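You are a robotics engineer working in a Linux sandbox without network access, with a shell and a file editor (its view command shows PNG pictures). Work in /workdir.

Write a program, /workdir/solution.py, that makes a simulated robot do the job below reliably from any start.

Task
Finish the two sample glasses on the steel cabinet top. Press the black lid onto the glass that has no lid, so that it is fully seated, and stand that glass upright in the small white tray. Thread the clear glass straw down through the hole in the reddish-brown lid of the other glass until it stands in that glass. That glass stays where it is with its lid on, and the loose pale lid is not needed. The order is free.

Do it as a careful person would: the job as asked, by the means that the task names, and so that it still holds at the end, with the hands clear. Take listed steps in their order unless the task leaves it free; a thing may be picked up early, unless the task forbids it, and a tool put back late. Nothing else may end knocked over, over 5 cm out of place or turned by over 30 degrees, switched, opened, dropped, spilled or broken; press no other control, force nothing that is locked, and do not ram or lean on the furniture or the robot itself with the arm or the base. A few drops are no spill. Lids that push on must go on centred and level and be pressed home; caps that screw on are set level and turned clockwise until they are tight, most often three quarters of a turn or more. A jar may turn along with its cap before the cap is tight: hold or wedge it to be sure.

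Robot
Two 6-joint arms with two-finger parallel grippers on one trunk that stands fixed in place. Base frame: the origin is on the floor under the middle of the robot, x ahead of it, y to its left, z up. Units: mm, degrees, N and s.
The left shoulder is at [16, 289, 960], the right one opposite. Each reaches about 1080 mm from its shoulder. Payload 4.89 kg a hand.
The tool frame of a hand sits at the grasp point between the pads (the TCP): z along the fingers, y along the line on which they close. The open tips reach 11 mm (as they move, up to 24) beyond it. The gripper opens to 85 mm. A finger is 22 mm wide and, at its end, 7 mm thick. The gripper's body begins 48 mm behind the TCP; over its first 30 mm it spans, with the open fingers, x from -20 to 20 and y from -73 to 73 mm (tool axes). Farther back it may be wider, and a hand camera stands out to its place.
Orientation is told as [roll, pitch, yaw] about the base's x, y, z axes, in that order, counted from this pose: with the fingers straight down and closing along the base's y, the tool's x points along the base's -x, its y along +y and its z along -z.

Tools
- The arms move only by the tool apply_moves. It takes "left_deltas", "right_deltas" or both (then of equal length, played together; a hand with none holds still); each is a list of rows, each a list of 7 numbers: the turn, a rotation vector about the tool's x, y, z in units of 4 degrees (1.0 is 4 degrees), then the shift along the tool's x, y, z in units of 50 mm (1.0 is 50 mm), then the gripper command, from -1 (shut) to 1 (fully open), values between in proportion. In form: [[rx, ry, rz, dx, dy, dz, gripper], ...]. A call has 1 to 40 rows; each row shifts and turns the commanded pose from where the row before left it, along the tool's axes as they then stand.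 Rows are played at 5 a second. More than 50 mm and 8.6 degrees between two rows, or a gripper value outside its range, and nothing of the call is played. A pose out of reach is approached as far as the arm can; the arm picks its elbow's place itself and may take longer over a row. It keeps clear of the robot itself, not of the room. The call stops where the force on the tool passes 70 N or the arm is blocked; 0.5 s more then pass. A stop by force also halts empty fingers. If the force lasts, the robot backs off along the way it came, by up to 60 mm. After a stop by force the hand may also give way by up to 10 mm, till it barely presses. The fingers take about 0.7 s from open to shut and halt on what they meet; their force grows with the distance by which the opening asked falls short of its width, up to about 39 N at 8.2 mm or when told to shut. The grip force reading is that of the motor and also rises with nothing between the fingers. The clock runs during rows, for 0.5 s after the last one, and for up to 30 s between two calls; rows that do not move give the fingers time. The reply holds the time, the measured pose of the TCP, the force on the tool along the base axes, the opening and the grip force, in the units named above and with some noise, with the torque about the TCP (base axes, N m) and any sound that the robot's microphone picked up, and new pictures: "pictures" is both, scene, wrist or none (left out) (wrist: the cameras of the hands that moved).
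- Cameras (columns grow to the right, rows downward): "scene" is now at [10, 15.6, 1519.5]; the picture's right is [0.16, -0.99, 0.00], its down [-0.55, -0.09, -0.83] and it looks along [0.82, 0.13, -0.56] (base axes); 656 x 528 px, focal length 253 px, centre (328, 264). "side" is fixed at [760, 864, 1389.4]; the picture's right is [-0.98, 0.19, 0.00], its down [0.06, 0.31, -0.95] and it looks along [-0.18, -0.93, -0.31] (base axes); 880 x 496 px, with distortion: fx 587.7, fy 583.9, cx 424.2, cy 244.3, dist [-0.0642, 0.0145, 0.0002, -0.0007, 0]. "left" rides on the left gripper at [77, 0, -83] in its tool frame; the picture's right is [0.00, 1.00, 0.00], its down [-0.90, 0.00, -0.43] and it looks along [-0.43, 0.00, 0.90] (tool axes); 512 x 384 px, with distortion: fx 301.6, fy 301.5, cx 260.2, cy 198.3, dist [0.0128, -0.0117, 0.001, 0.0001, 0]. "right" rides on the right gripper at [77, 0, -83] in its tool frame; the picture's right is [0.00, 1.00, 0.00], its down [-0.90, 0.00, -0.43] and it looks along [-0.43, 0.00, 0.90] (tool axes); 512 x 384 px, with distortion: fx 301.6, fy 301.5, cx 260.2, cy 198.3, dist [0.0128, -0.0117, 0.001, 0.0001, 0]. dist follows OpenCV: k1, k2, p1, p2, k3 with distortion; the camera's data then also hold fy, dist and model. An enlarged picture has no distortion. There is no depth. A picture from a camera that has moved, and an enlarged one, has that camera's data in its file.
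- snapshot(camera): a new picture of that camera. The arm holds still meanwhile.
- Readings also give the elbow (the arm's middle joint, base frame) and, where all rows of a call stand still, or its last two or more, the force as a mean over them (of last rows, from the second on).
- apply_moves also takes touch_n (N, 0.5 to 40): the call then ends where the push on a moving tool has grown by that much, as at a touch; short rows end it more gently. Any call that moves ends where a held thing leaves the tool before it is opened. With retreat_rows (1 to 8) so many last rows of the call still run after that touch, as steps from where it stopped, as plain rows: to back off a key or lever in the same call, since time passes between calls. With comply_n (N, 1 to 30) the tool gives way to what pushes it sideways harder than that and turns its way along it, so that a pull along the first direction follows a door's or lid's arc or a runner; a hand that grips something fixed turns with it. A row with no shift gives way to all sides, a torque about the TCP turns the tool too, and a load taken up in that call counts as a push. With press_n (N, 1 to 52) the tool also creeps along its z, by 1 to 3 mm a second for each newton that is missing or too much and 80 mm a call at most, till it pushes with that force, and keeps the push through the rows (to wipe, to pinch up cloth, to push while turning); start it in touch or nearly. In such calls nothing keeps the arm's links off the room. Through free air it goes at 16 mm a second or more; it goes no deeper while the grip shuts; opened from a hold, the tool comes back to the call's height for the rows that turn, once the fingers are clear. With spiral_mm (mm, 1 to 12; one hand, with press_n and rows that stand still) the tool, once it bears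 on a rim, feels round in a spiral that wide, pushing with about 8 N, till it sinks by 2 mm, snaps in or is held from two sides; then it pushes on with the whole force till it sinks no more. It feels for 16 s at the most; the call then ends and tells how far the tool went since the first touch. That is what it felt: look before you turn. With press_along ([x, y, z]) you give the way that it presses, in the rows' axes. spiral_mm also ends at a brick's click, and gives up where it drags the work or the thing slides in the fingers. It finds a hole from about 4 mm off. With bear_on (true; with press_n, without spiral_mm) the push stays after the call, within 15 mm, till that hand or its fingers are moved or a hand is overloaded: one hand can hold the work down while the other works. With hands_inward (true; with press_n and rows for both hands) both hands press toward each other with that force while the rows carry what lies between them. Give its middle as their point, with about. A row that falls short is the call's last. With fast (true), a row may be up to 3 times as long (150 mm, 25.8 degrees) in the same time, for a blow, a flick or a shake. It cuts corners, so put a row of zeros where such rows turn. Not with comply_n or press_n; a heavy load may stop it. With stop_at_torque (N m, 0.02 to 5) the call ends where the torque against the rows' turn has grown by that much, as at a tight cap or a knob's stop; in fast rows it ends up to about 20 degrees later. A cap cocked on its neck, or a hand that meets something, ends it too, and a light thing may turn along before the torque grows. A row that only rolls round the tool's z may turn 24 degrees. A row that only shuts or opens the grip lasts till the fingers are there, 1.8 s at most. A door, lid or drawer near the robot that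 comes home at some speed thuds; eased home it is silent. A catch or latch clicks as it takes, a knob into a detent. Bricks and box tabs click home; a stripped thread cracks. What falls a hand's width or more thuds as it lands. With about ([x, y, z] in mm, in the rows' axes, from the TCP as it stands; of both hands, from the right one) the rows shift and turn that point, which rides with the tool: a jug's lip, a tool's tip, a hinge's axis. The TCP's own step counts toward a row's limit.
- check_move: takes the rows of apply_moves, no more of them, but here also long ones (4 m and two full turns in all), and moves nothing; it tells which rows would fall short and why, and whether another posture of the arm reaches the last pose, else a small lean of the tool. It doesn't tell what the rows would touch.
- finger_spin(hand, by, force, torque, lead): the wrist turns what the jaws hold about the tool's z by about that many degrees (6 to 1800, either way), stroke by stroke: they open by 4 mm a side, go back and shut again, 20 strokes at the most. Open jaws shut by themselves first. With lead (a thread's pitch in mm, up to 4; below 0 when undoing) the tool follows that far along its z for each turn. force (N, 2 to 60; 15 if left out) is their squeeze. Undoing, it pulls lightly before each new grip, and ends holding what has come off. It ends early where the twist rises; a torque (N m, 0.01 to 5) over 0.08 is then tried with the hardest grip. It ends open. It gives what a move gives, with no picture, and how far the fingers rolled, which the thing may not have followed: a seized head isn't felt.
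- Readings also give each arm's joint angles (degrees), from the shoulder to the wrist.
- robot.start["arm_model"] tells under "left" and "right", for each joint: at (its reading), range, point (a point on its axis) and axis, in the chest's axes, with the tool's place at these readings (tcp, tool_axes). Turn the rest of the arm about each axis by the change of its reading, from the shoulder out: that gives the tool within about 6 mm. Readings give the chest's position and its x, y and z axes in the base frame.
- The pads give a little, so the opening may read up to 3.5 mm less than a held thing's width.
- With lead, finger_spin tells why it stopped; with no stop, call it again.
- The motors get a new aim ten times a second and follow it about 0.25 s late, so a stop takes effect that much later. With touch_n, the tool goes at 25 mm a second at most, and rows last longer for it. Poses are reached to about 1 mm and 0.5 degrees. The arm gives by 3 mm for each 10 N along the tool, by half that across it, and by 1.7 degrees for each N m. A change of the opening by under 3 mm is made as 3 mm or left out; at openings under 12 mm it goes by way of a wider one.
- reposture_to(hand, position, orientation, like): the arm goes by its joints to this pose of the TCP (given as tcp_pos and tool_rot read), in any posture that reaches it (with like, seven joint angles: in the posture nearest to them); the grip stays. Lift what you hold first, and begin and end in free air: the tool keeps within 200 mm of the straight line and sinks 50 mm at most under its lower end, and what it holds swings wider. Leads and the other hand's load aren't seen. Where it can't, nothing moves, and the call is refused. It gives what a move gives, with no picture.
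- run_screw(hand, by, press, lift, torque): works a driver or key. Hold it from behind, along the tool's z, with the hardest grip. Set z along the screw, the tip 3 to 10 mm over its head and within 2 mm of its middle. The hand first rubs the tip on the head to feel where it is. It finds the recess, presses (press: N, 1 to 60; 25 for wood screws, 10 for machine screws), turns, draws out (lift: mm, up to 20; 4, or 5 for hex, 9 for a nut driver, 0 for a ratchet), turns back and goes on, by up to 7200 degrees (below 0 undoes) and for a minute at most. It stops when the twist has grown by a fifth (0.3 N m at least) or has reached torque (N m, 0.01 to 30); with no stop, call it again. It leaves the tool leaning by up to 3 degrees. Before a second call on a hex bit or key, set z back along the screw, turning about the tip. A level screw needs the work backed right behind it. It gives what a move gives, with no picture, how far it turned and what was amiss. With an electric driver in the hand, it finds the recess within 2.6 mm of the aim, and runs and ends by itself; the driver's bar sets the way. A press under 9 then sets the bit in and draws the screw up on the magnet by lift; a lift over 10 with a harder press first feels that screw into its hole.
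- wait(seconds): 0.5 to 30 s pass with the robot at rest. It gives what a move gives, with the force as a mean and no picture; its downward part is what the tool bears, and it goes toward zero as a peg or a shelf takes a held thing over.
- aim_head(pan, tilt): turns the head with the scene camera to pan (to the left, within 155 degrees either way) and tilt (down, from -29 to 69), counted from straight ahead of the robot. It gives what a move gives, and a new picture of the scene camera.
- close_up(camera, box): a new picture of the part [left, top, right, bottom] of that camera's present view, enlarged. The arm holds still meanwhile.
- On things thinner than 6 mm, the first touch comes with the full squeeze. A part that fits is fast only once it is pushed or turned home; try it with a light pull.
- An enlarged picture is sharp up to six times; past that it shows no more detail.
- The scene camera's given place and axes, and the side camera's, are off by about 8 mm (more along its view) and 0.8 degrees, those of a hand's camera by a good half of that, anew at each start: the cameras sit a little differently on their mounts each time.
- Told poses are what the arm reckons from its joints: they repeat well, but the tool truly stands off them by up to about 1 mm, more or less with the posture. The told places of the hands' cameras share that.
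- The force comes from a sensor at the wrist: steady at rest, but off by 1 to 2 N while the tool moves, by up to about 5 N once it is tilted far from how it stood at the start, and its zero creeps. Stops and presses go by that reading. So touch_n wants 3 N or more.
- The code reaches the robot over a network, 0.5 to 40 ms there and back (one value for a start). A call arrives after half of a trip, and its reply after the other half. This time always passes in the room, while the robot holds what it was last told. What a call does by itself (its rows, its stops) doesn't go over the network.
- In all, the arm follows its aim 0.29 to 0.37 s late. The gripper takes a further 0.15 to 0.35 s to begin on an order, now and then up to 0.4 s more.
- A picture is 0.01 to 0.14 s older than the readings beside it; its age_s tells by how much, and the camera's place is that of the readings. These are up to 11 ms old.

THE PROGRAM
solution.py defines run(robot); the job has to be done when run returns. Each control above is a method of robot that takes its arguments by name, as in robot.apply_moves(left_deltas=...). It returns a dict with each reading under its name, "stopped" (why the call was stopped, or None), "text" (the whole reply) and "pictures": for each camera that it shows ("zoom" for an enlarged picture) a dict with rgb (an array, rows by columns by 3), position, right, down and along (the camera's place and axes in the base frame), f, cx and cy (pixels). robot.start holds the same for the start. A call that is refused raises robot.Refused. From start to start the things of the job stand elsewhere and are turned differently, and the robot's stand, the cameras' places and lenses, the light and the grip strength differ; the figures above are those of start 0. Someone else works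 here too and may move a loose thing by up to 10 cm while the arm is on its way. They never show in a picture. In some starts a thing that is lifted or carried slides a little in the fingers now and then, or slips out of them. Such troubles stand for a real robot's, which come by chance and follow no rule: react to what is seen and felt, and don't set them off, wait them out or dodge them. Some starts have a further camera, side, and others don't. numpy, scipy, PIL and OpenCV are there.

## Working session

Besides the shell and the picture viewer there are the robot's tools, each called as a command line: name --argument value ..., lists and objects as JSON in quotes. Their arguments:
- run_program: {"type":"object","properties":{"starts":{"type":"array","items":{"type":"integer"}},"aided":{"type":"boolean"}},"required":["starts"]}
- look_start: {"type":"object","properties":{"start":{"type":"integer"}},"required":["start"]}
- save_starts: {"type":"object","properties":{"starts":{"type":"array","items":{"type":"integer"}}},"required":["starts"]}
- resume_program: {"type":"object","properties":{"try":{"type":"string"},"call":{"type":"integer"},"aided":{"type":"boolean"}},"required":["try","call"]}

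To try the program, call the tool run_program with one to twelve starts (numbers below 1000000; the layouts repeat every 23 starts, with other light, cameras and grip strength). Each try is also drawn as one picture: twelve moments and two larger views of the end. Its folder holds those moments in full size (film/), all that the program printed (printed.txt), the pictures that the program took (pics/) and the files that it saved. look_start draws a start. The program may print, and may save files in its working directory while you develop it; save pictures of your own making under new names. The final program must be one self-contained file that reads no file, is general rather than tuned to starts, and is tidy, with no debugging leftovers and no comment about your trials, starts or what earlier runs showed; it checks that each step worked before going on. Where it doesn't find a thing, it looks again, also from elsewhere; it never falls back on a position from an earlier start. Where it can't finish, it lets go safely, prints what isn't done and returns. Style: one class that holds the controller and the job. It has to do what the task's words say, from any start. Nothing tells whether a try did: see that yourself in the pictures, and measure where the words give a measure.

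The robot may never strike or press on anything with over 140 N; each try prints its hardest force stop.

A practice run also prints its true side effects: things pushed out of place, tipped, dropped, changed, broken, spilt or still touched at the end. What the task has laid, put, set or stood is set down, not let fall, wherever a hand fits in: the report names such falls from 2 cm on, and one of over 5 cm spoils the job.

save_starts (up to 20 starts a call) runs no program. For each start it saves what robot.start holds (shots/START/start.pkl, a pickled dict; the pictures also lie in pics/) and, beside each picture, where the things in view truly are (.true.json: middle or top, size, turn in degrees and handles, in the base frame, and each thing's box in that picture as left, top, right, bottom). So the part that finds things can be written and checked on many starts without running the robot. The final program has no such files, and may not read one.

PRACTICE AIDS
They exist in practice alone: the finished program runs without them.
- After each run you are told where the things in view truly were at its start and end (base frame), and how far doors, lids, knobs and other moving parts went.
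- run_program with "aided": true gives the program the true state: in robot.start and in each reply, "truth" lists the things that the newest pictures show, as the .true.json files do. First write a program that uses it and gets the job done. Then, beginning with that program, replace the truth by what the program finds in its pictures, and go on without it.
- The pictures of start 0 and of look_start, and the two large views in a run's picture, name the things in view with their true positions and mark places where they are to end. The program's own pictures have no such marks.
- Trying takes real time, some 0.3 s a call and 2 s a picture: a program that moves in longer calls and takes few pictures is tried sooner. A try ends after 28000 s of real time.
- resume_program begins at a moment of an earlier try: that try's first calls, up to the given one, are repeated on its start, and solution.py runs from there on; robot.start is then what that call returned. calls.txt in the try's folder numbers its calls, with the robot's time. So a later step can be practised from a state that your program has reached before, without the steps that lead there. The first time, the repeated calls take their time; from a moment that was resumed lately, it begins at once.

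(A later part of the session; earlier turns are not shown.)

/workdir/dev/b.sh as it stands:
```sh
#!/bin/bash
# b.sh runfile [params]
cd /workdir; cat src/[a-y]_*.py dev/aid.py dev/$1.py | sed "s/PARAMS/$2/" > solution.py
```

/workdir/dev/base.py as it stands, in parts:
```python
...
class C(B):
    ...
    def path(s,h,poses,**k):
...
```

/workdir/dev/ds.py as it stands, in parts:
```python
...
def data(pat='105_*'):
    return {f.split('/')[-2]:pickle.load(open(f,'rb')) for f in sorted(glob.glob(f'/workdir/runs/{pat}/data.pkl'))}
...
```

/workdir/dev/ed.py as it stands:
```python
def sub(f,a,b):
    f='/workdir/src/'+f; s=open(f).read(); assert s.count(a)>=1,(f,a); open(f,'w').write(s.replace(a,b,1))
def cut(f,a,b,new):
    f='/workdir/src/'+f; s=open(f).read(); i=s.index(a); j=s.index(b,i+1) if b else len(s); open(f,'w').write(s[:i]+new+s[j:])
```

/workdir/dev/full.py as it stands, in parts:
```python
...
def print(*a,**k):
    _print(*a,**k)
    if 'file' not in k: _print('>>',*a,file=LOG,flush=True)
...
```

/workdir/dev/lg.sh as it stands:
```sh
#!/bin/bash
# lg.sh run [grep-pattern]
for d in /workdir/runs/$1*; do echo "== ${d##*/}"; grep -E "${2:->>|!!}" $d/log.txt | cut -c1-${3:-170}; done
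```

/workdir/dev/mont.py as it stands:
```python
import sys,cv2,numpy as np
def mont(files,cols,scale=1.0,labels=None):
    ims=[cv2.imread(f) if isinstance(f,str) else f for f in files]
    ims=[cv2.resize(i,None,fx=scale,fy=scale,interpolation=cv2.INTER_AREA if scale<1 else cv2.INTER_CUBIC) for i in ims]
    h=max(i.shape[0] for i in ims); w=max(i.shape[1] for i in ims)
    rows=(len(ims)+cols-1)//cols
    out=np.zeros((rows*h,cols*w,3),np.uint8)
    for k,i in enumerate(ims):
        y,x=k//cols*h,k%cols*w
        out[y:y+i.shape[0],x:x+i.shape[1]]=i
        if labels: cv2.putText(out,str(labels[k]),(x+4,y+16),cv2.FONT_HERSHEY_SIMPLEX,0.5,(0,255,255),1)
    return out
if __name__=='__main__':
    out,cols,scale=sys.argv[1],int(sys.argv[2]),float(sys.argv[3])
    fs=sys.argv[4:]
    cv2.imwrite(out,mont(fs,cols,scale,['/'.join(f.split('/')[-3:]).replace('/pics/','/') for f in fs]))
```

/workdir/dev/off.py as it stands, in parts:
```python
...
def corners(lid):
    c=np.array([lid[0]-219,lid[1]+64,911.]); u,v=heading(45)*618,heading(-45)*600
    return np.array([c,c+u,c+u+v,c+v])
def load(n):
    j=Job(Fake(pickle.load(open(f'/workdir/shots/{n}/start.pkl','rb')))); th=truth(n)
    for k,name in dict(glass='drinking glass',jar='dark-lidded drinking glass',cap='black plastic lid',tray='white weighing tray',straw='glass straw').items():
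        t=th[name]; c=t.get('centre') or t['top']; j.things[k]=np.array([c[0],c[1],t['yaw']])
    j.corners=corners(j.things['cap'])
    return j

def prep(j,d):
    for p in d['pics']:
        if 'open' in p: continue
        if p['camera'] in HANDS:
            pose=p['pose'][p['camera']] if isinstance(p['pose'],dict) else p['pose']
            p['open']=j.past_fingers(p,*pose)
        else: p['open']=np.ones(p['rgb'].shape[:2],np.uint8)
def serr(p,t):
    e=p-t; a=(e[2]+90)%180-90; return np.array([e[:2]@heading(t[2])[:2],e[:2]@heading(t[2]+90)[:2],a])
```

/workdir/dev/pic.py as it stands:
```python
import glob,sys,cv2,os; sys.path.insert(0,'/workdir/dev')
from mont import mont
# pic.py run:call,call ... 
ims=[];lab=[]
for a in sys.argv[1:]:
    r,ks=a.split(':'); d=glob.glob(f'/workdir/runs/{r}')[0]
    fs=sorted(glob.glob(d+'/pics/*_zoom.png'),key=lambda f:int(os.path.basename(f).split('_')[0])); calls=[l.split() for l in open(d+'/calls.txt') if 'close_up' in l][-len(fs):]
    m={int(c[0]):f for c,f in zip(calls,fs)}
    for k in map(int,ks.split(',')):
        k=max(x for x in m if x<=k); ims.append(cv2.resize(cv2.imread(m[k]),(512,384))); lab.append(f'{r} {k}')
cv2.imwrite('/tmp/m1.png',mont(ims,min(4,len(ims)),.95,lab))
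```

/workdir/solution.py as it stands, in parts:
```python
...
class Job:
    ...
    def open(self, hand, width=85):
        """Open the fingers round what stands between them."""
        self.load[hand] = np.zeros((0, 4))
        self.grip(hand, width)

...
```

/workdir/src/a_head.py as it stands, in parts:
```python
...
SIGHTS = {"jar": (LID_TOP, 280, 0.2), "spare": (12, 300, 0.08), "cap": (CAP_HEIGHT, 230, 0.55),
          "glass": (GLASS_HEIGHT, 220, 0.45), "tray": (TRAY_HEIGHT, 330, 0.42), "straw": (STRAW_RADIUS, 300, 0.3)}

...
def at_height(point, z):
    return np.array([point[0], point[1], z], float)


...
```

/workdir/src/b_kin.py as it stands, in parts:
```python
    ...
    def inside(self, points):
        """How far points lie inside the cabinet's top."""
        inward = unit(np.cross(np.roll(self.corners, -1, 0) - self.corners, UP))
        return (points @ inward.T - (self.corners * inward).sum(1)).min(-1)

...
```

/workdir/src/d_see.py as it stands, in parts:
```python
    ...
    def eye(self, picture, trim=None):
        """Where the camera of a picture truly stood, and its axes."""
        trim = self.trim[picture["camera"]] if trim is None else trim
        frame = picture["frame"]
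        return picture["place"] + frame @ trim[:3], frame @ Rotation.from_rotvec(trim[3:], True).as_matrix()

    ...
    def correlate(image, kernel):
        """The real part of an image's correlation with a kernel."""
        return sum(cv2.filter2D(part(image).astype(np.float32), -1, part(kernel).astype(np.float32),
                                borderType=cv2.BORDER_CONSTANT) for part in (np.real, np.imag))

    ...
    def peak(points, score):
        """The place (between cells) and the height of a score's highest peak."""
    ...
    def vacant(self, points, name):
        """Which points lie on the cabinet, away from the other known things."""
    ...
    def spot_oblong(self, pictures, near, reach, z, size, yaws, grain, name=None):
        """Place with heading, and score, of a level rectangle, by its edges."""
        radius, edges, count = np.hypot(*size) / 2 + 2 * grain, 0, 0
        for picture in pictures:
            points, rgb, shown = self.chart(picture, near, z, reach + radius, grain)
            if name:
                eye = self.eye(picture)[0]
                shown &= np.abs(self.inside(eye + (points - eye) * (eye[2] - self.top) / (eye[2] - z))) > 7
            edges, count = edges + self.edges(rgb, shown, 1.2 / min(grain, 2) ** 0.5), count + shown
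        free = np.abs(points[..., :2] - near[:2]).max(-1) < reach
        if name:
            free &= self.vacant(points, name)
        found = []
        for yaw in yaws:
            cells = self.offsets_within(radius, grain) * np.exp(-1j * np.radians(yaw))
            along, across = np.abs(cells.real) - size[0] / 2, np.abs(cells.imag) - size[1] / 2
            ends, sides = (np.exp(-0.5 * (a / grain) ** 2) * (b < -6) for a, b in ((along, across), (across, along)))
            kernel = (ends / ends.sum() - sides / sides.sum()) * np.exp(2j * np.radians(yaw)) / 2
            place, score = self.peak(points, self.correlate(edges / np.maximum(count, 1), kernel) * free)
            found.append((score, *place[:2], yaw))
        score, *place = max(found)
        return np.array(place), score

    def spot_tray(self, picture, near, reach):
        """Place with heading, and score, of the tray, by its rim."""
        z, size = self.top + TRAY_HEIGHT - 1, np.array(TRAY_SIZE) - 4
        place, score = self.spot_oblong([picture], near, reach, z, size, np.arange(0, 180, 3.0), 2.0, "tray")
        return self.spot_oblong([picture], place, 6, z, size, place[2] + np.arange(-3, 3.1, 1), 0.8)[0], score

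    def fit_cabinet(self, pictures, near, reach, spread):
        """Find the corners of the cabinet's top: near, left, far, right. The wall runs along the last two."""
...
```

```bash
cd /workdir; cat dev/ds.py; cat > dev/v7.py <<'EOF'
import sys,time; sys.path.insert(0,'/workdir/dev')
from off import *
from ds import data
for k,d in data(sys.argv[1]).items():
    n=int(k.split('start')[1]); j=load(n); T=j.things; j.things={}; prep(j,d); C=j.corners.copy()
    P=lambda tag:[p for p in d['pics'] if p['tag']==tag]
    h=P('head')[0]; mid=np.array([650,50,45.])
    cab,s=j.fit_cabinet([h],mid,160,12)
    p,s=j.spot_tray(h,mid,420); out=['head %s %.2f'%(serr(p,T['tray']),s)]
    j.ruled_out['tray']=[p]; q,s=j.spot_tray(h,mid,420); out.append('2nd %s %.2f'%(q,s)); j.ruled_out['tray']=[]
    j.corners=C
    p,s=j.spot_tray(P('tray')[0],T['tray']+[20,10,0],120);  out.append('hand %s %.2f'%(serr(p,T['tray']),s))
    print(k,*out,'edge %.0f'%j.inside(at_height(T['tray'],0)))
EOF
python dev/v7.py '105_*'
```

```text
import pickle,glob,sys,cv2,numpy as np
sys.path.insert(0,'/workdir/dev')
from mont import mont
def data(pat='105_*'):
    return {f.split('/')[-2]:pickle.load(open(f,'rb')) for f in sorted(glob.glob(f'/workdir/runs/{pat}/data.pkl'))}
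if __name__=='__main__':
    D=data(sys.argv[1]); tags=sys.argv[2].split(','); cols=int(sys.argv[3]); sc=float(sys.argv[4]); n=int(sys.argv[5]) if len(sys.argv)>5 else 99
    ims=[];lab=[]
    for k,d in D.items():
        for p in d['pics']:
            if p['tag'] in tags: ims.append(p['rgb'][...,::-1].copy()); lab.append(k[4:]+' '+p['tag'])
    cv2.imwrite('/tmp/m1.png',mont(ims[:n],cols,sc,lab))
105_start1 head [16.6 -3.8  0. ] 0.89 2nd [709.4 445.9  45. ] 0.46 hand [-3.  -1.8 -1. ] 0.76 edge 214
105_start13 head [-2.3  9.2  0. ] 0.81 2nd [690.7 399.5 137. ] 0.61 hand [-1.6  1.9  0. ] 0.67 edge 57
105_start2 head [-4.  10.4 -2. ] 0.87 2nd [760.9 395.3 131. ] 0.50 hand [-5.9  6.7  0. ] 0.77 edge 181
105_start3 head [4.6 2.  0. ] 0.85 2nd [458.8 -51.1   2. ] 0.40 hand [7.3 1.9 0. ] 0.76 edge 127
105_start5 head [12.7 -4.2  0. ] 0.74 2nd [457.9  11.8  45. ] 0.41 hand [0.1 0.8 1. ] 0.64 edge 98
105_start6 head [-15.7  15.4  -2. ] 0.69 2nd [466.   35.6  45. ] 0.39 hand [ 5.2 -0.6  0. ] 0.66 edge 63
105_start7 head [33.9  1.1 -1. ] 0.89 2nd [406.  164.3  44. ] 0.41 hand [6.  3.8 0. ] 0.61 edge 158
105_start9 head [-7.3  0.1 -1. ] 0.69 2nd [397. 182.  45.] 0.40 hand [-7.5  0.5  0. ] 0.65 edge 93
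```

```bash
cd /workdir; cat > /tmp/e.py <<'EOF'
import sys; sys.path.insert(0,'/workdir/dev')
from ed import *
sub('d_see.py','''shown &= np.abs(self.inside(eye + (points - eye) * (eye[2] - self.top) / (eye[2] - z))) > 7''','''shown &= self.inside(eye + (points - eye) * (eye[2] - self.top) / (eye[2] - z)) > 7''')
sub('d_see.py','''            free &= self.vacant(points, name)
        found''','''            free &= self.vacant(points, name) & (self.inside(points) > 25)
        found''')
EOF
python /tmp/e.py; python dev/v7.py '105_*'
```

```text
105_start1 head [16.4 -4.   0. ] 0.90 2nd [505.5  -1.6  39. ] 0.45 hand [-3.  -1.8 -1. ] 0.76 edge 214
105_start13 head [-0.8 16.7  0. ] 0.71 2nd [460.4 -37.  165. ] 0.42 hand [-1.7  1.9  0. ] 0.49 edge 57
105_start2 head [-4.1 10.3 -2. ] 0.88 2nd [538.5 -45.3  33. ] 0.43 hand [-5.9  6.7  0. ] 0.77 edge 181
105_start3 head [4.6 2.  0. ] 0.86 2nd [458.8 -51.1   2. ] 0.41 hand [7.3 1.9 0. ] 0.75 edge 127
105_start5 head [12.7 -4.1  0. ] 0.73 2nd [457.7  11.8  45. ] 0.40 hand [0.1 0.8 1. ] 0.65 edge 98
105_start6 head [-15.7  15.4  -2. ] 0.55 2nd [466.   35.5  45. ] 0.39 hand [ 5.2 -0.6  0. ] 0.59 edge 63
105_start7 head [33.9  1.1 -1. ] 0.90 2nd [459.1 -68.8   3. ] 0.41 hand [6.  3.8 0. ] 0.61 edge 158
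105_start9 head [-7.3  0.1 -1. ] 0.69 2nd [ 632.4 -297.3  137. ] 0.37 hand [-7.5  0.5  0. ] 0.62 edge 93
```

```bash
cd /workdir; cat > /tmp/e.py <<'EOF'
import sys; sys.path.insert(0,'/workdir/dev')
from ed import *
sub('d_see.py','''shown &= self.inside(eye + (points - eye) * (eye[2] - self.top) / (eye[2] - z)) > 7''','''shown &= np.abs(self.inside(eye + (points - eye) * (eye[2] - self.top) / (eye[2] - z))) > 5''')
sub('d_see.py','''(self.inside(points) > 25)''','''(self.inside(points) > 30)''')
EOF
python /tmp/e.py; python dev/v7.py '105_*'
```

```text
105_start1 head [16.6 -3.8  0. ] 0.89 2nd [730.4 445.3 135. ] 0.47 hand [-3.  -1.8 -1. ] 0.76 edge 214
105_start13 head [-1.7  8.3  0. ] 0.91 2nd [691.5 399.3 137. ] 0.64 hand [-1.7  1.9  0. ] 0.70 edge 57
105_start2 head [-4.  10.4 -2. ] 0.87 2nd [760.8 395.3 131. ] 0.52 hand [-5.9  6.7  0. ] 0.77 edge 181
105_start3 head [4.6 2.  0. ] 0.85 2nd [1019.3   49.8  136. ] 0.45 hand [7.3 1.9 0. ] 0.76 edge 127
105_start5 head [12.7 -4.1  0. ] 0.74 2nd [457.8  11.8  45. ] 0.41 hand [0.1 0.8 1. ] 0.64 edge 98
105_start6 head [-15.7  15.4  -2. ] 0.71 2nd [466.   35.6  45. ] 0.39 hand [ 5.2 -0.6  0. ] 0.67 edge 63
105_start7 head [33.9  1.1 -1. ] 0.89 2nd [ 625.5 -297.3   45. ] 0.43 hand [6.  3.8 0. ] 0.61 edge 158
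105_start9 head [-7.3  0.1 -1. ] 0.69 2nd [663.8 383.1 133. ] 0.41 hand [-7.5  0.5  0. ] 0.65 edge 93
```

```bash
cd /workdir; python dev/pic.py '115_start56:6,303'; python - <<'EOF'
import cv2
im=cv2.imread('/tmp/m1.png'); cv2.imwrite('/tmp/m1.png',cv2.resize(im,None,fx=1.4,fy=1.4))
EOF
```

```text
(no output)
```

View /tmp/m1.png

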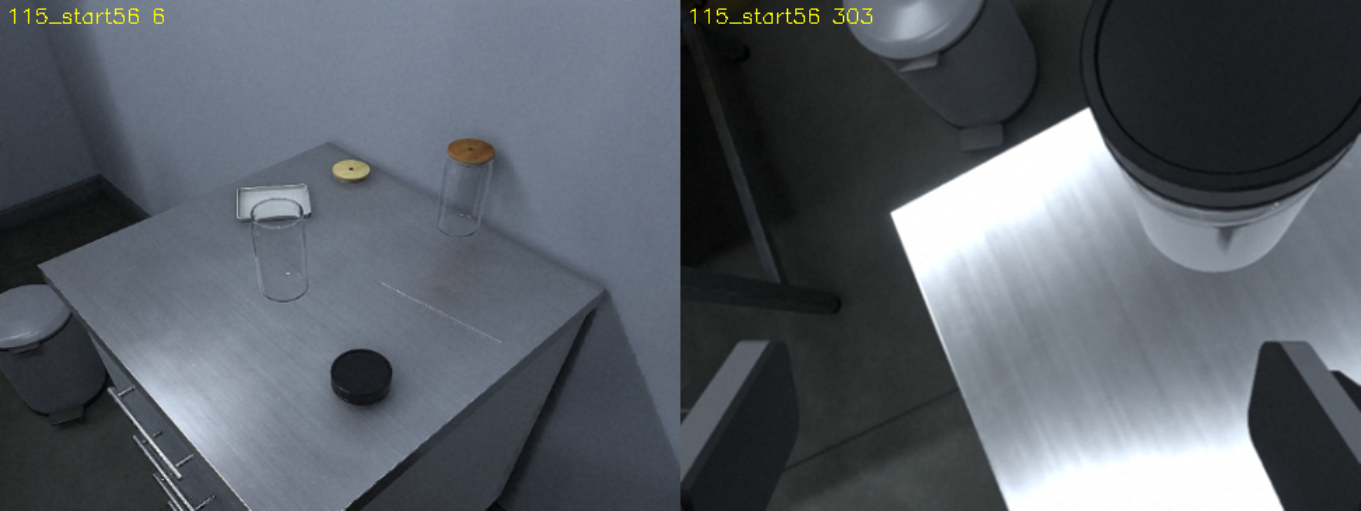

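```bash
cd /workdir; cat > /tmp/e.py <<'EOF'
import sys; sys.path.insert(0,'/workdir/dev')
from ed import *
sub('d_see.py','''shown &= np.abs(self.inside(eye + (points - eye) * (eye[2] - self.top) / (eye[2] - z))) > 5''','''shown &= self.inside(eye + (points - eye) * (eye[2] - self.top) / (eye[2] - z)) > 8''')
sub('d_see.py','''            place, score = self.peak(points, self.correlate(edges / np.maximum(count, 1), kernel) * free)
''','''            in_view = np.maximum(self.correlate(count, np.abs(kernel)), 0.72) if name else 1
            place, score = self.peak(points, self.correlate(edges / np.maximum(count, 1), kernel) * free / in_view)
''')
EOF
python /tmp/e.py; python dev/v7.py '105_*'
```

```text
105_start1 head [16.4 -4.   0. ] 0.90 2nd [505.5  -1.6  39. ] 0.45 hand [-3.  -1.8 -1. ] 0.76 edge 214
105_start13 head [-0.5 16.8  0. ] 0.95 2nd [460.4 -37.  165. ] 0.42 hand [-1.6  1.9  0. ] 0.68 edge 57
105_start2 head [-4.1 10.3 -2. ] 0.88 2nd [538.5 -45.3  33. ] 0.43 hand [-5.9  6.7  0. ] 0.77 edge 181
105_start3 head [4.6 2.  0. ] 0.86 2nd [458.9 -51.1   2. ] 0.41 hand [7.3 1.9 0. ] 0.75 edge 127
105_start5 head [12.7 -4.1  0. ] 0.73 2nd [457.7  11.8  45. ] 0.40 hand [0.1 0.8 1. ] 0.65 edge 98
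105_start6 head [-15.7  15.4  -2. ] 0.75 2nd [466.   35.5  45. ] 0.39 hand [ 5.3 -0.6  0. ] 0.65 edge 63
105_start7 head [33.9  1.1 -1. ] 0.90 2nd [1004.9   20.     8. ] 0.48 hand [6.  3.8 0. ] 0.61 edge 158
105_start9 head [-7.3  0.1 -1. ] 0.69 2nd [ 645.8 -309.3  137. ] 0.40 hand [-7.5  0.5  0. ] 0.64 edge 93
```

```bash
cd /workdir; sed -i 's/"tray": (TRAY_HEIGHT, 330, 0.42)/"tray": (TRAY_HEIGHT, 330, 0.48)/' src/a_head.py; dev/b.sh full; python -c "import ast;ast.parse(open('solution.py').read())"
```

```text
(no output)
```

run_program --starts '[0,47,53,56,58,59]'

```text
start 0: the program ran to its end; ended at 502 s after 291 calls; force stops 0; side effects: none; picture: runs/118_start0/film.png
truly, at the start (base frame, mm): drinking glass middle [620.0, 218.0, 985.0], turned 93.0 degrees; white weighing tray top [831.0, 170.0, 913.0], turned -104.0 degrees; glass straw middle [578.0, -61.0, 915.0], turned 103.0 degrees; dark-lidded drinking glass middle [711.0, -165.0, 985.0], turned -178.0 degrees; black plastic lid middle [460.0, 35.0, 927.0], turned -45.0 degrees; dark bamboo lid middle [711.0, -165.0, 1058.0], turned -178.0 degrees
truly, at the end (base frame, mm): drinking glass middle [833.0, 167.0, 989.0], turned 46.0 degrees; white weighing tray top [831.0, 170.0, 913.0], turned -104.0 degrees; glass straw middle [713.0, -167.0, 1015.0], turned -48.0 degrees; dark-lidded drinking glass middle [712.0, -166.0, 985.0], turned -178.0 degrees
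truly, parts that move: top supply cabinet drawer slides from 0 (shut) to 475 (open) mm: 0 at the start, 0 to 0 on the way, 0 at the end; second supply cabinet drawer slides from 0 (shut) to 475 (open) mm: 0 at the start, 0 to 0 on the way, 0 at the end
Done.

start 47: the program ran to its end; ended at 561 s after 325 calls; force stops 0; side effects: none; picture: runs/118_start47/film.png
truly, at the start (base frame, mm): drinking glass middle [501.0, 147.0, 985.0], turned 151.0 degrees; white weighing tray top [655.0, -12.0, 913.0], turned 43.0 degrees; glass straw middle [595.0, -148.0, 915.0], turned 164.0 degrees; dark-lidded drinking glass middle [821.0, -176.0, 985.0], turned -171.0 degrees; black plastic lid middle [495.0, 0.0, 927.0], turned -45.0 degrees
truly, at the end (base frame, mm): drinking glass middle [654.0, -11.0, 989.0], turned 118.0 degrees; white weighing tray top [655.0, -12.0, 913.0], turned 43.0 degrees; glass straw middle [822.0, -177.0, 1015.0], turned -159.0 degrees; dark-lidded drinking glass middle [821.0, -177.0, 985.0], turned -172.0 degrees
truly, parts that move: top supply cabinet drawer slides from 0 (shut) to 475 (open) mm: 0 at the start, 0 to 0 on the way, 0 at the end; second supply cabinet drawer slides from 0 (shut) to 475 (open) mm: 0 at the start, 0 to 0 on the way, 0 at the end
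thread_straw: the fingers came down on the straw
Done.

start 53: the program ran to its end; ended at 495 s after 297 calls; force stops 0; side effects: none; picture: runs/118_start53/film.png
truly, at the start (base frame, mm): drinking glass middle [526.0, 180.0, 985.0], turned -4.0 degrees; white weighing tray top [875.0, 46.0, 913.0], turned -80.0 degrees; glass straw middle [626.0, -197.0, 915.0], turned -131.0 degrees; dark-lidded drinking glass middle [660.0, -272.0, 985.0], turned 105.0 degrees; black plastic lid middle [460.0, -35.0, 927.0], turned -45.0 degrees; dark bamboo lid middle [660.0, -272.0, 1058.0], turned 105.0 degrees
truly, at the end (base frame, mm): drinking glass middle [875.0, 43.0, 989.0], turned -56.0 degrees; white weighing tray top [875.0, 46.0, 913.0], turned -81.0 degrees; glass straw middle [660.0, -272.0, 1015.0], turned 60.0 degrees; dark-lidded drinking glass middle [660.0, -272.0, 985.0], turned 105.0 degrees; dark bamboo lid middle [660.0, -272.0, 1058.0], turned 105.0 degrees
truly, parts that move: top supply cabinet drawer slides from 0 (shut) to 475 (open) mm: 0 at the start, 0 to 0 on the way, 0 at the end; second supply cabinet drawer slides from 0 (shut) to 475 (open) mm: 0 at the start, 0 to 0 on the way, 0 at the end
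Done.

start 56: the program ran to its end; ended at 519 s after 293 calls; force stops 0; side effects: none; picture: runs/118_start56/film.png
truly, at the start (base frame, mm): drinking glass middle [605.0, 116.0, 985.0], turned 3.0 degrees; white weighing tray top [824.0, 161.0, 913.0], turned -80.0 degrees; glass straw middle [562.0, -104.0, 915.0], turned -126.0 degrees; dark-lidded drinking glass middle [774.0, -152.0, 985.0], turned -39.0 degrees; black plastic lid middle [424.0, 0.0, 927.0], turned -45.0 degrees
truly, at the end (base frame, mm): drinking glass middle [825.0, 159.0, 989.0], turned -17.0 degrees; white weighing tray top [824.0, 161.0, 913.0], turned -80.0 degrees; glass straw middle [774.0, -151.0, 1015.0], turned -71.0 degrees; dark-lidded drinking glass middle [774.0, -152.0, 985.0], turned -39.0 degrees
truly, parts that move: top supply cabinet drawer slides from 0 (shut) to 475 (open) mm: 0 at the start, 0 to 0 on the way, 0 at the end; second supply cabinet drawer slides from 0 (shut) to 475 (open) mm: 0 at the start, 0 to 0 on the way, 0 at the end
Done.

start 58: the program ran to its end; ended at 538 s after 314 calls; force stops 0; side effects: none; picture: runs/118_start58/film.png
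truly, at the start (base frame, mm): drinking glass middle [516.0, 202.0, 985.0], turned 132.0 degrees; white weighing tray top [690.0, 161.0, 913.0], turned 55.0 degrees; glass straw middle [591.0, -198.0, 915.0], turned 126.0 degrees; dark-lidded drinking glass middle [796.0, -36.0, 985.0], turned -139.0 degrees; black plastic lid middle [495.0, 0.0, 927.0], turned -45.0 degrees
truly, at the end (base frame, mm): drinking glass middle [692.0, 159.0, 989.0], turned 93.0 degrees; white weighing tray top [690.0, 162.0, 913.0], turned 55.0 degrees; glass straw middle [798.0, -35.0, 1015.0], turned -151.0 degrees; dark-lidded drinking glass middle [796.0, -36.0, 985.0], turned -139.0 degrees
truly, parts that move: top supply cabinet drawer slides from 0 (shut) to 475 (open) mm: 0 at the start, 0 to 0 on the way, 0 at the end; second supply cabinet drawer slides from 0 (shut) to 475 (open) mm: 0 at the start, 0 to 0 on the way, 0 at the end
Done.

start 59: the program ran to its end; ended at 535 s after 321 calls; force stops 0; side effects: none; picture: runs/118_start59/film.png
truly, at the start (base frame, mm): drinking glass middle [541.0, -101.0, 985.0], turned 117.0 degrees; white weighing tray top [615.0, 323.0, 913.0], turned -42.0 degrees; glass straw middle [769.0, -77.0, 915.0], turned -109.0 degrees; dark-lidded drinking glass middle [756.0, 168.0, 985.0], turned -17.0 degrees; black plastic lid middle [460.0, -35.0, 927.0], turned -45.0 degrees
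truly, at the end (base frame, mm): drinking glass middle [614.0, 321.0, 989.0], turned 179.0 degrees; white weighing tray top [615.0, 323.0, 913.0], turned -42.0 degrees; glass straw middle [755.0, 167.0, 1015.0], turned -157.0 degrees; dark-lidded drinking glass middle [755.0, 167.0, 985.0], turned -17.0 degrees; black plastic lid middle [614.0, 321.0, 1070.0], turned -177.0 degrees
truly, parts that move: top supply cabinet drawer slides from 0 (shut) to 475 (open) mm: 0 at the start, 0 to 0 on the way, 0 at the end; second supply cabinet drawer slides from 0 (shut) to 475 (open) mm: 0 at the start, 0 to 0 on the way, 0 at the end
thread_straw: the right hand missed the straw
Done.
```

```bash
cd /workdir; dev/lg.sh 118 '>>|!!|twist|sunk|pressed|in tray|stood|short|bump|pinch' 200
```

```text
== 118_start0
 92 157s stood -0.46 67.2
151 283s twist -0.4 -1.1 -1.1 -1.2 -1.3 -1.4 -1.4 -1.5 -1.4 -1.2 -1.6 -2.1 -2.4 -2.6 -2.9 [1.94 6.63 0.  ]
157 290s sunk 3.8
176 316s !! heard: snap
203 352s pressed [1.44 1.54 1.44 1.44] True
228 389s stood 0.14 74.8
236 404s stood 3.54 74.8
241 413s in tray [1.49 3.7 ] 3.4
260 452s pinch (0, 5, 180, 0) [0.45 0.48 0.57]
286 493s short 0.11
>> Done.
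== 118_start47
 86 133s stood 0.14 67.7
146 280s twist 0.8 0.3 0.1 0.0 -0.1 -0.1 -0.1 -0.1 -0.1 -0.1 -0.3 -0.4 -0.5 -0.6 -0.6 -0.7 -0.8 -1.1 -1.2 -1.3 [-1.76 -3.43  0.  ]
152 288s sunk 3.5
170 314s !! heard: snap
197 353s pressed [-1.46 -1.46 -1.36 -1.36] True
220 387s stood -0.66 74.4
231 406s stood 3.14 74.4
238 419s in tray [0.87 3.22] 3.8
256 454s pinch (0, 5, 180, 0) [-1.   -1.07  5.17]
258 456s pinch (0, 5, 180, 0) [-0.9  -0.77  4.97]
>> thread_straw: the fingers came down on the straw
278 495s pinch (180, 5, 180, 0) [-0.81  0.36 -1.53]
320 553s short -0.33
>> Done.
== 118_start53
 87 139s stood 0.09 68.3
144 265s twist 0.3 -0.2 -0.3 0.0 -0.0 -0.3 -0.6 -0.6 -1.0 -1.4 -1.5 -1.7 -1.9 -2.2 -2.4 [0.05 6.36 0.  ]
150 272s sunk 3.91
162 289s !! heard: snap
194 334s pressed [-1.11 -1.21 -0.91 -1.01] True
218 374s stood -0.21 74.5
226 389s stood 3.69 74.5
231 400s in tray [2.46 0.22] 3.9
248 431s pinch (180, 5, 180, 0) [ 0.36 -1.21 -2.08]
291 486s short -0.63
>> Done.
== 118_start56
 86 155s stood -0.08 67.2
136 277s twist 0.3 -0.7 -1.0 -0.9 -0.9 -0.7 -1.1 -1.4 -1.7 -1.8 -1.9 -2.1 -2.6 -2.9 -2.7 [1.17 5.76 0.  ]
142 284s sunk 4.2
153 300s !! heard: snap
186 348s pressed [-2.08 -2.18 -1.88 -2.18] True
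209 385s stood -0.08 74.8
217 400s stood 3.52 74.8
222 410s in tray [0.88 0.58] 3.6
245 450s pinch (0, 5, 180, 0) [-1.85  0.4  -1.85]
277 484s bump [ 0.21  0.7  -0.13]
288 510s short -0.7
>> Done.
== 118_start58
 89 142s stood -0.06 67.1
145 273s twist -0.4 -0.9 -1.1 -1.1 -1.1 -1.5 -1.6 -1.6 -1.8 -2.1 -2.4 -2.5 -2.7 -3.0 -3.2 [-3.13  5.17  0.  ]
150 280s sunk 3.8
162 298s !! heard: snap
194 347s pressed [-0.16 -0.36 -0.36 -0.16] True
218 384s stood -0.46 74.8
226 400s stood 3.04 74.8
231 411s in tray [0.9 2.8] 3.5
249 454s pinch (180, 5, 180, 0) [ 0.69 -1.64 -0.82]
280 487s bump [ 0.19  0.02 -0.62]
283 491s bump [-0.77  0.22  0.25]
309 530s short -0.83
>> Done.
== 118_start59
 98 152s stood 0.02 67.5
154 275s twist 0.6 0.2 0.3 0.0 -0.1 -0.3 -0.3 -0.3 -0.5 -1.1 -1.5 -1.9 -2.2 -2.2 -2.6 [3.12 8.26 0.  ]
159 281s sunk 3.81
177 306s !! heard: snap
203 342s pressed [-0.38 -0.48 -0.38 -0.58] True
226 375s stood -0.08 74.9
234 390s stood 3.52 74.9
239 399s in tray [0.37 1.52] 3.6
256 433s pinch (180, 5, 180, 0) [ 1.16  0.49 -0.75]
>> thread_straw: the right hand missed the straw
277 474s pinch (0, 5, 180, 0) [-0.07 -0.39 -0.55]
316 526s short -0.57
>> Done.
```

View /workdir/runs/118_start47/film.png

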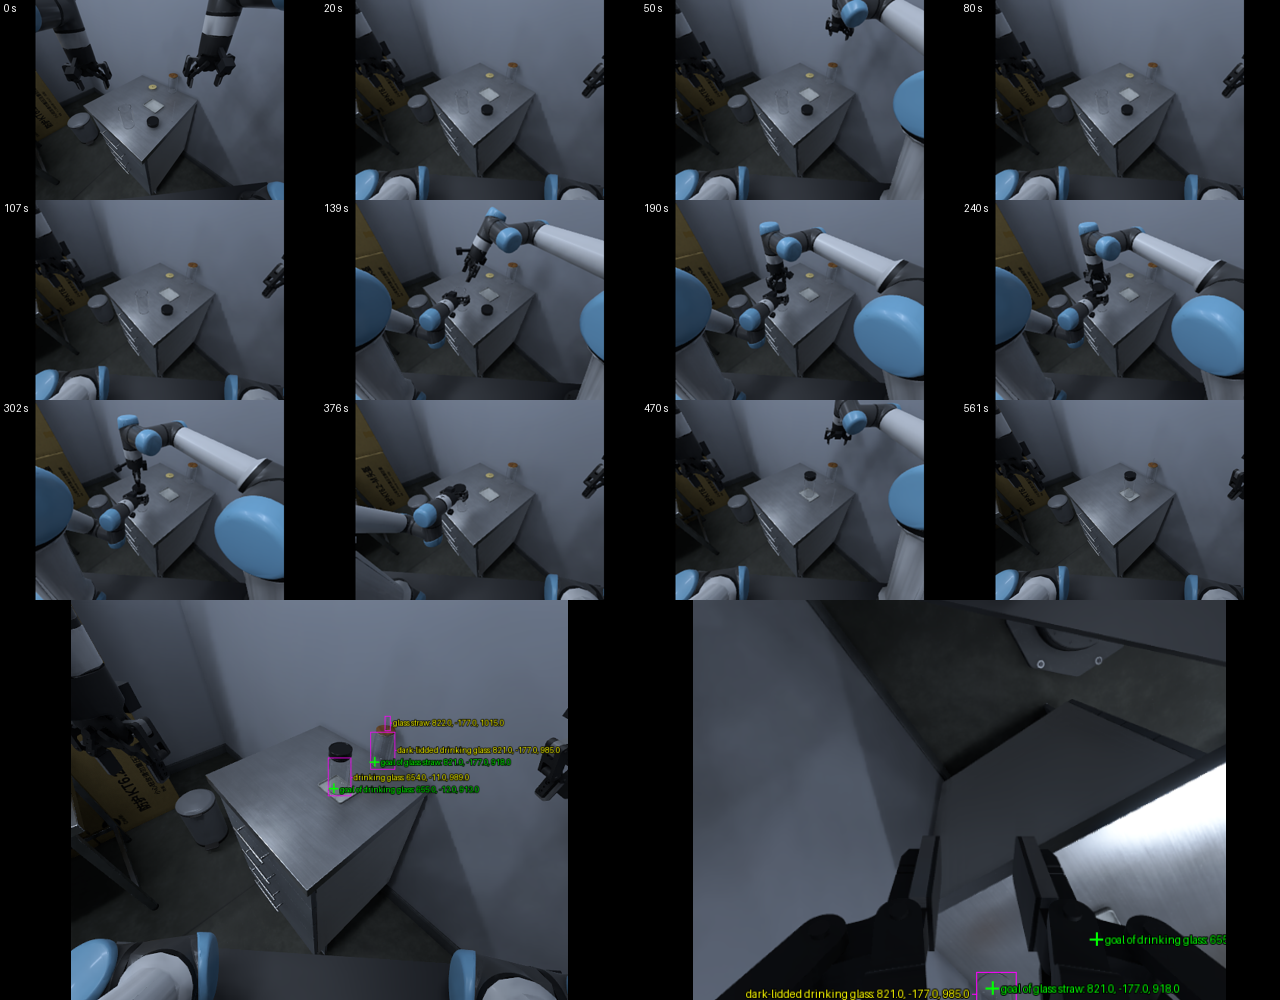

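run_program --starts '[60,61,62,63,64,65,66,67,68,69,70,71]'

```text
start 60: the program ran to its end; ended at 500 s after 286 calls; force stops 0; side effects: none; picture: runs/119_start60/film.png
truly, at the start (base frame, mm): drinking glass middle [626.0, 81.0, 985.0], turned -45.0 degrees; white weighing tray top [696.0, 206.0, 913.0], turned -5.0 degrees; glass straw middle [534.0, 56.0, 915.0], turned 149.0 degrees; dark-lidded drinking glass middle [824.0, 103.0, 985.0], turned -29.0 degrees; black plastic lid middle [424.0, 0.0, 927.0], turned -45.0 degrees
truly, at the end (base frame, mm): drinking glass middle [698.0, 207.0, 989.0], turned -66.0 degrees; white weighing tray top [696.0, 206.0, 913.0], turned -5.0 degrees; glass straw middle [826.0, 105.0, 1015.0], turned 85.0 degrees; dark-lidded drinking glass middle [826.0, 104.0, 985.0], turned -29.0 degrees
truly, parts that move: top supply cabinet drawer slides from 0 (shut) to 475 (open) mm: 0 at the start, 0 to 0 on the way, 0 at the end; second supply cabinet drawer slides from 0 (shut) to 475 (open) mm: 0 at the start, 0 to 0 on the way, 0 at the end
Done.

start 61: the program ran to its end; ended at 515 s after 291 calls; force stops 0; side effects: none; picture: runs/119_start61/film.png
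truly, at the start (base frame, mm): drinking glass middle [816.0, 167.0, 985.0], turned -52.0 degrees; white weighing tray top [667.0, 246.0, 913.0], turned -64.0 degrees; glass straw middle [605.0, -73.0, 915.0], turned -43.0 degrees; dark-lidded drinking glass middle [770.0, -181.0, 985.0], turned -1.0 degrees; black plastic lid middle [460.0, -35.0, 927.0], turned -45.0 degrees; weighing tray middle [667.0, 246.0, 917.0], turned -64.0 degrees
truly, at the end (base frame, mm): drinking glass middle [669.0, 244.0, 989.0], turned -108.0 degrees; white weighing tray top [667.0, 246.0, 913.0], turned -64.0 degrees; glass straw middle [771.0, -181.0, 1015.0], turned 60.0 degrees; dark-lidded drinking glass middle [771.0, -181.0, 985.0], turned -1.0 degrees; black plastic lid middle [669.0, 244.0, 1070.0], turned -61.0 degrees
truly, parts that move: top supply cabinet drawer slides from 0 (shut) to 475 (open) mm: 0 at the start, 0 to 0 on the way, 0 at the end; second supply cabinet drawer slides from 0 (shut) to 475 (open) mm: 0 at the start, 0 to 0 on the way, 0 at the end
Done.

start 62: the program ran to its end; ended at 494 s after 283 calls; force stops 0; side effects: none; picture: runs/119_start62/film.png
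truly, at the start (base frame, mm): drinking glass middle [575.0, 190.0, 985.0], turned 117.0 degrees; white weighing tray top [824.0, 209.0, 913.0], turned -38.0 degrees; glass straw middle [682.0, -187.0, 915.0], turned 73.0 degrees; dark-lidded drinking glass middle [731.0, 98.0, 985.0], turned 151.0 degrees; black plastic lid middle [460.0, 35.0, 927.0], turned -45.0 degrees; dark bamboo lid middle [731.0, 98.0, 1058.0], turned 151.0 degrees
truly, at the end (base frame, mm): drinking glass middle [826.0, 208.0, 989.0], turned 113.0 degrees; white weighing tray top [824.0, 209.0, 913.0], turned -38.0 degrees; glass straw middle [730.0, 97.0, 1015.0], turned -5.0 degrees; dark-lidded drinking glass middle [731.0, 98.0, 985.0], turned 151.0 degrees
truly, parts that move: top supply cabinet drawer slides from 0 (shut) to 475 (open) mm: 0 at the start, 0 to 0 on the way, 0 at the end; second supply cabinet drawer slides from 0 (shut) to 475 (open) mm: 0 at the start, 0 to 0 on the way, 0 at the end
Done.

start 63: the program ran to its end; ended at 596 s after 363 calls; force stops 0; side effects: none; picture: runs/119_start63/film.png
truly, at the start (base frame, mm): drinking glass middle [635.0, -14.0, 985.0], turned 103.0 degrees; white weighing tray top [580.0, 174.0, 913.0], turned -111.0 degrees; glass straw middle [540.0, -236.0, 915.0], turned -51.0 degrees; dark-lidded drinking glass middle [861.0, 11.0, 985.0], turned -157.0 degrees; black plastic lid middle [495.0, -71.0, 927.0], turned -45.0 degrees; weighing tray middle [580.0, 174.0, 917.0], turned -111.0 degrees
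truly, at the end (base frame, mm): drinking glass middle [579.0, 173.0, 989.0], turned 52.0 degrees; white weighing tray top [580.0, 174.0, 913.0], turned -111.0 degrees; glass straw middle [861.0, 12.0, 1015.0], turned -95.0 degrees; dark-lidded drinking glass middle [862.0, 11.0, 985.0], turned -157.0 degrees; black plastic lid middle [579.0, 173.0, 1070.0], turned -61.0 degrees
truly, parts that move: top supply cabinet drawer slides from 0 (shut) to 475 (open) mm: 0 at the start, 0 to 0 on the way, 0 at the end; second supply cabinet drawer slides from 0 (shut) to 475 (open) mm: 0 at the start, 0 to 0 on the way, 0 at the end
thread_straw: the straw slipped out of the right hand
thread_straw: the straw slipped out of the right hand
Done.

start 64: the program ran to its end; ended at 546 s after 319 calls; force stops 0; side effects: none; picture: runs/119_start64/film.png
truly, at the start (base frame, mm): drinking glass middle [339.0, 8.0, 985.0], turned -115.0 degrees; white weighing tray top [793.0, 247.0, 913.0], turned 84.0 degrees; glass straw middle [559.0, -189.0, 915.0], turned -29.0 degrees; dark-lidded drinking glass middle [747.0, -135.0, 985.0], turned 172.0 degrees; black plastic lid middle [460.0, -35.0, 927.0], turned -45.0 degrees
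truly, at the end (base frame, mm): drinking glass middle [794.0, 248.0, 989.0], turned -134.0 degrees; white weighing tray top [793.0, 247.0, 913.0], turned 84.0 degrees; glass straw middle [748.0, -134.0, 1015.0], turned -37.0 degrees; dark-lidded drinking glass middle [748.0, -134.0, 985.0], turned 172.0 degrees
truly, parts that move: top supply cabinet drawer slides from 0 (shut) to 475 (open) mm: 0 at the start, 0 to 0 on the way, 0 at the end; second supply cabinet drawer slides from 0 (shut) to 475 (open) mm: 0 at the start, 0 to 0 on the way, 0 at the end
thread_straw: the straw slipped out of the right hand
thread_straw: the straw slipped out of the right hand
Done.

start 65: the program ran to its end; ended at 631 s after 376 calls; force stops 0; side effects: none; picture: runs/119_start65/film.png
truly, at the start (base frame, mm): drinking glass middle [571.0, 93.0, 985.0], turned 119.0 degrees; white weighing tray top [912.0, 157.0, 913.0], turned -85.0 degrees; glass straw middle [637.0, -218.0, 915.0], turned -140.0 degrees; dark-lidded drinking glass middle [737.0, -89.0, 985.0], turned 4.0 degrees; black plastic lid middle [460.0, -35.0, 927.0], turned -45.0 degrees
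truly, at the end (base frame, mm): drinking glass middle [916.0, 155.0, 989.0], turned 112.0 degrees; white weighing tray top [912.0, 157.0, 913.0], turned -85.0 degrees; glass straw middle [738.0, -88.0, 1015.0], turned -29.0 degrees; dark-lidded drinking glass middle [737.0, -89.0, 985.0], turned 4.0 degrees
truly, parts that move: top supply cabinet drawer slides from 0 (shut) to 475 (open) mm: 0 at the start, 0 to 0 on the way, 0 at the end; second supply cabinet drawer slides from 0 (shut) to 475 (open) mm: 0 at the start, 0 to 0 on the way, 0 at the end
thread_straw: the straw slipped out of the right hand
thread_straw: the right hand missed the straw
thread_straw: the straw slipped out of the right hand
Done.

start 66: the program ran to its end; ended at 564 s after 322 calls; force stops 0; side effects: none; picture: runs/119_start66/film.png
truly, at the start (base frame, mm): drinking glass middle [718.0, -87.0, 985.0], turned -121.0 degrees; white weighing tray top [800.0, 150.0, 913.0], turned -4.0 degrees; glass straw middle [535.0, -220.0, 915.0], turned 148.0 degrees; dark-lidded drinking glass middle [785.0, -152.0, 985.0], turned -46.0 degrees; black plastic lid middle [424.0, 0.0, 927.0], turned -45.0 degrees
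truly, at the end (base frame, mm): drinking glass middle [801.0, 147.0, 989.0], turned -144.0 degrees; white weighing tray top [800.0, 150.0, 913.0], turned -4.0 degrees; glass straw middle [784.0, -152.0, 1015.0], turned 88.0 degrees; dark-lidded drinking glass middle [784.0, -152.0, 985.0], turned -46.0 degrees
truly, parts that move: top supply cabinet drawer slides from 0 (shut) to 475 (open) mm: 0 at the start, 0 to 0 on the way, 0 at the end; second supply cabinet drawer slides from 0 (shut) to 475 (open) mm: 0 at the start, 0 to 0 on the way, 0 at the end
Done.

start 67: the program ran to its end; ended at 566 s after 311 calls; force stops 0; side effects: none; picture: runs/119_start67/film.png
truly, at the start (base frame, mm): drinking glass middle [753.0, -173.0, 985.0], turned 50.0 degrees; white weighing tray top [636.0, 116.0, 913.0], turned -124.0 degrees; glass straw middle [564.0, -220.0, 915.0], turned 163.0 degrees; dark-lidded drinking glass middle [786.0, -31.0, 985.0], turned 165.0 degrees; black plastic lid middle [495.0, -71.0, 927.0], turned -45.0 degrees; weighing tray middle [636.0, 116.0, 917.0], turned -124.0 degrees
truly, at the end (base frame, mm): drinking glass middle [637.0, 113.0, 989.0], turned -27.0 degrees; white weighing tray top [636.0, 116.0, 913.0], turned -124.0 degrees; glass straw middle [785.0, -31.0, 1015.0], turned -8.0 degrees; dark-lidded drinking glass middle [786.0, -32.0, 985.0], turned 165.0 degrees; black plastic lid middle [637.0, 113.0, 1070.0], turned 113.0 degrees
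truly, parts that move: top supply cabinet drawer slides from 0 (shut) to 475 (open) mm: 0 at the start, 0 to 0 on the way, 0 at the end; second supply cabinet drawer slides from 0 (shut) to 475 (open) mm: 0 at the start, 0 to 0 on the way, 0 at the end
Done.

start 68: the program ran to its end; ended at 598 s after 334 calls; force stops 0; side effects: none; picture: runs/119_start68/film.png
truly, at the start (base frame, mm): drinking glass middle [669.0, 269.0, 985.0], turned 41.0 degrees; white weighing tray top [824.0, 116.0, 913.0], turned 84.0 degrees; glass straw middle [612.0, -54.0, 915.0], turned 143.0 degrees; dark-lidded drinking glass middle [657.0, -239.0, 985.0], turned 86.0 degrees; black plastic lid middle [424.0, 0.0, 927.0], turned -45.0 degrees; dark bamboo lid middle [657.0, -239.0, 1058.0], turned 86.0 degrees
truly, at the end (base frame, mm): drinking glass middle [824.0, 112.0, 989.0], turned -31.0 degrees; white weighing tray top [824.0, 116.0, 913.0], turned 84.0 degrees; glass straw middle [659.0, -238.0, 1015.0], turned -116.0 degrees; dark-lidded drinking glass middle [658.0, -238.0, 985.0], turned 86.0 degrees; dark bamboo lid middle [658.0, -238.0, 1058.0], turned 86.0 degrees
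truly, parts that move: top supply cabinet drawer slides from 0 (shut) to 475 (open) mm: 0 at the start, 0 to 0 on the way, 0 at the end; second supply cabinet drawer slides from 0 (shut) to 475 (open) mm: 0 at the start, 0 to 0 on the way, 0 at the end
thread_straw: the right hand missed the straw
Done.

start 69: the program ran to its end; ended at 502 s after 290 calls; force stops 0; side effects: none; picture: runs/119_start69/film.png
truly, at the start (base frame, mm): drinking glass middle [620.0, 218.0, 985.0], turned 93.0 degrees; white weighing tray top [831.0, 170.0, 913.0], turned -104.0 degrees; glass straw middle [578.0, -61.0, 915.0], turned 103.0 degrees; dark-lidded drinking glass middle [711.0, -165.0, 985.0], turned -178.0 degrees; black plastic lid middle [460.0, 35.0, 927.0], turned -45.0 degrees; dark bamboo lid middle [711.0, -165.0, 1058.0], turned -178.0 degrees
truly, at the end (base frame, mm): drinking glass middle [834.0, 167.0, 989.0], turned 21.0 degrees; white weighing tray top [831.0, 170.0, 913.0], turned -104.0 degrees; glass straw middle [712.0, -167.0, 1015.0], turned -43.0 degrees; dark-lidded drinking glass middle [711.0, -166.0, 985.0], turned -178.0 degrees
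truly, parts that move: top supply cabinet drawer slides from 0 (shut) to 475 (open) mm: 0 at the start, 0 to 0 on the way, 0 at the end; second supply cabinet drawer slides from 0 (shut) to 475 (open) mm: 0 at the start, 0 to 0 on the way, 0 at the end
Done.

start 70: the program ran to its end; ended at 592 s after 344 calls; force stops 0; side effects: none; picture: runs/119_start70/film.png
truly, at the start (base frame, mm): drinking glass middle [501.0, 147.0, 985.0], turned 151.0 degrees; white weighing tray top [655.0, -12.0, 913.0], turned 43.0 degrees; glass straw middle [595.0, -148.0, 915.0], turned 164.0 degrees; dark-lidded drinking glass middle [821.0, -176.0, 985.0], turned -171.0 degrees; black plastic lid middle [495.0, 0.0, 927.0], turned -45.0 degrees; weighing tray middle [655.0, -12.0, 917.0], turned 43.0 degrees
truly, at the end (base frame, mm): drinking glass middle [656.0, -14.0, 989.0], turned 118.0 degrees; white weighing tray top [656.0, -12.0, 913.0], turned 43.0 degrees; glass straw middle [820.0, -176.0, 1015.0], turned -28.0 degrees; dark-lidded drinking glass middle [820.0, -175.0, 985.0], turned -171.0 degrees
truly, parts that move: top supply cabinet drawer slides from 0 (shut) to 475 (open) mm: 0 at the start, 0 to 0 on the way, 0 at the end; second supply cabinet drawer slides from 0 (shut) to 475 (open) mm: 0 at the start, 0 to 0 on the way, 0 at the end
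thread_straw: the right hand missed the straw
Done.

start 71: the program ran to its end; ended at 569 s after 344 calls; force stops 0; side effects: none; picture: runs/119_start71/film.png
truly, at the start (base frame, mm): drinking glass middle [619.0, 246.0, 985.0], turned -163.0 degrees; white weighing tray top [831.0, 127.0, 913.0], turned -123.0 degrees; glass straw middle [729.0, -266.0, 915.0], turned 62.0 degrees; dark-lidded drinking glass middle [697.0, -137.0, 985.0], turned 101.0 degrees; dark bamboo lid middle [697.0, -137.0, 1058.0], turned 101.0 degrees; black plastic lid middle [530.0, -35.0, 927.0], turned -45.0 degrees
truly, at the end (base frame, mm): drinking glass middle [833.0, 125.0, 989.0], turned 164.0 degrees; white weighing tray top [831.0, 127.0, 913.0], turned -123.0 degrees; glass straw middle [697.0, -137.0, 1015.0], turned 134.0 degrees; dark-lidded drinking glass middle [697.0, -137.0, 985.0], turned 101.0 degrees
truly, parts that move: top supply cabinet drawer slides from 0 (shut) to 475 (open) mm: 0 at the start, 0 to 0 on the way, 0 at the end; second supply cabinet drawer slides from 0 (shut) to 475 (open) mm: 0 at the start, 0 to 0 on the way, 0 at the end
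thread_straw: the right hand missed the straw
Done.
```

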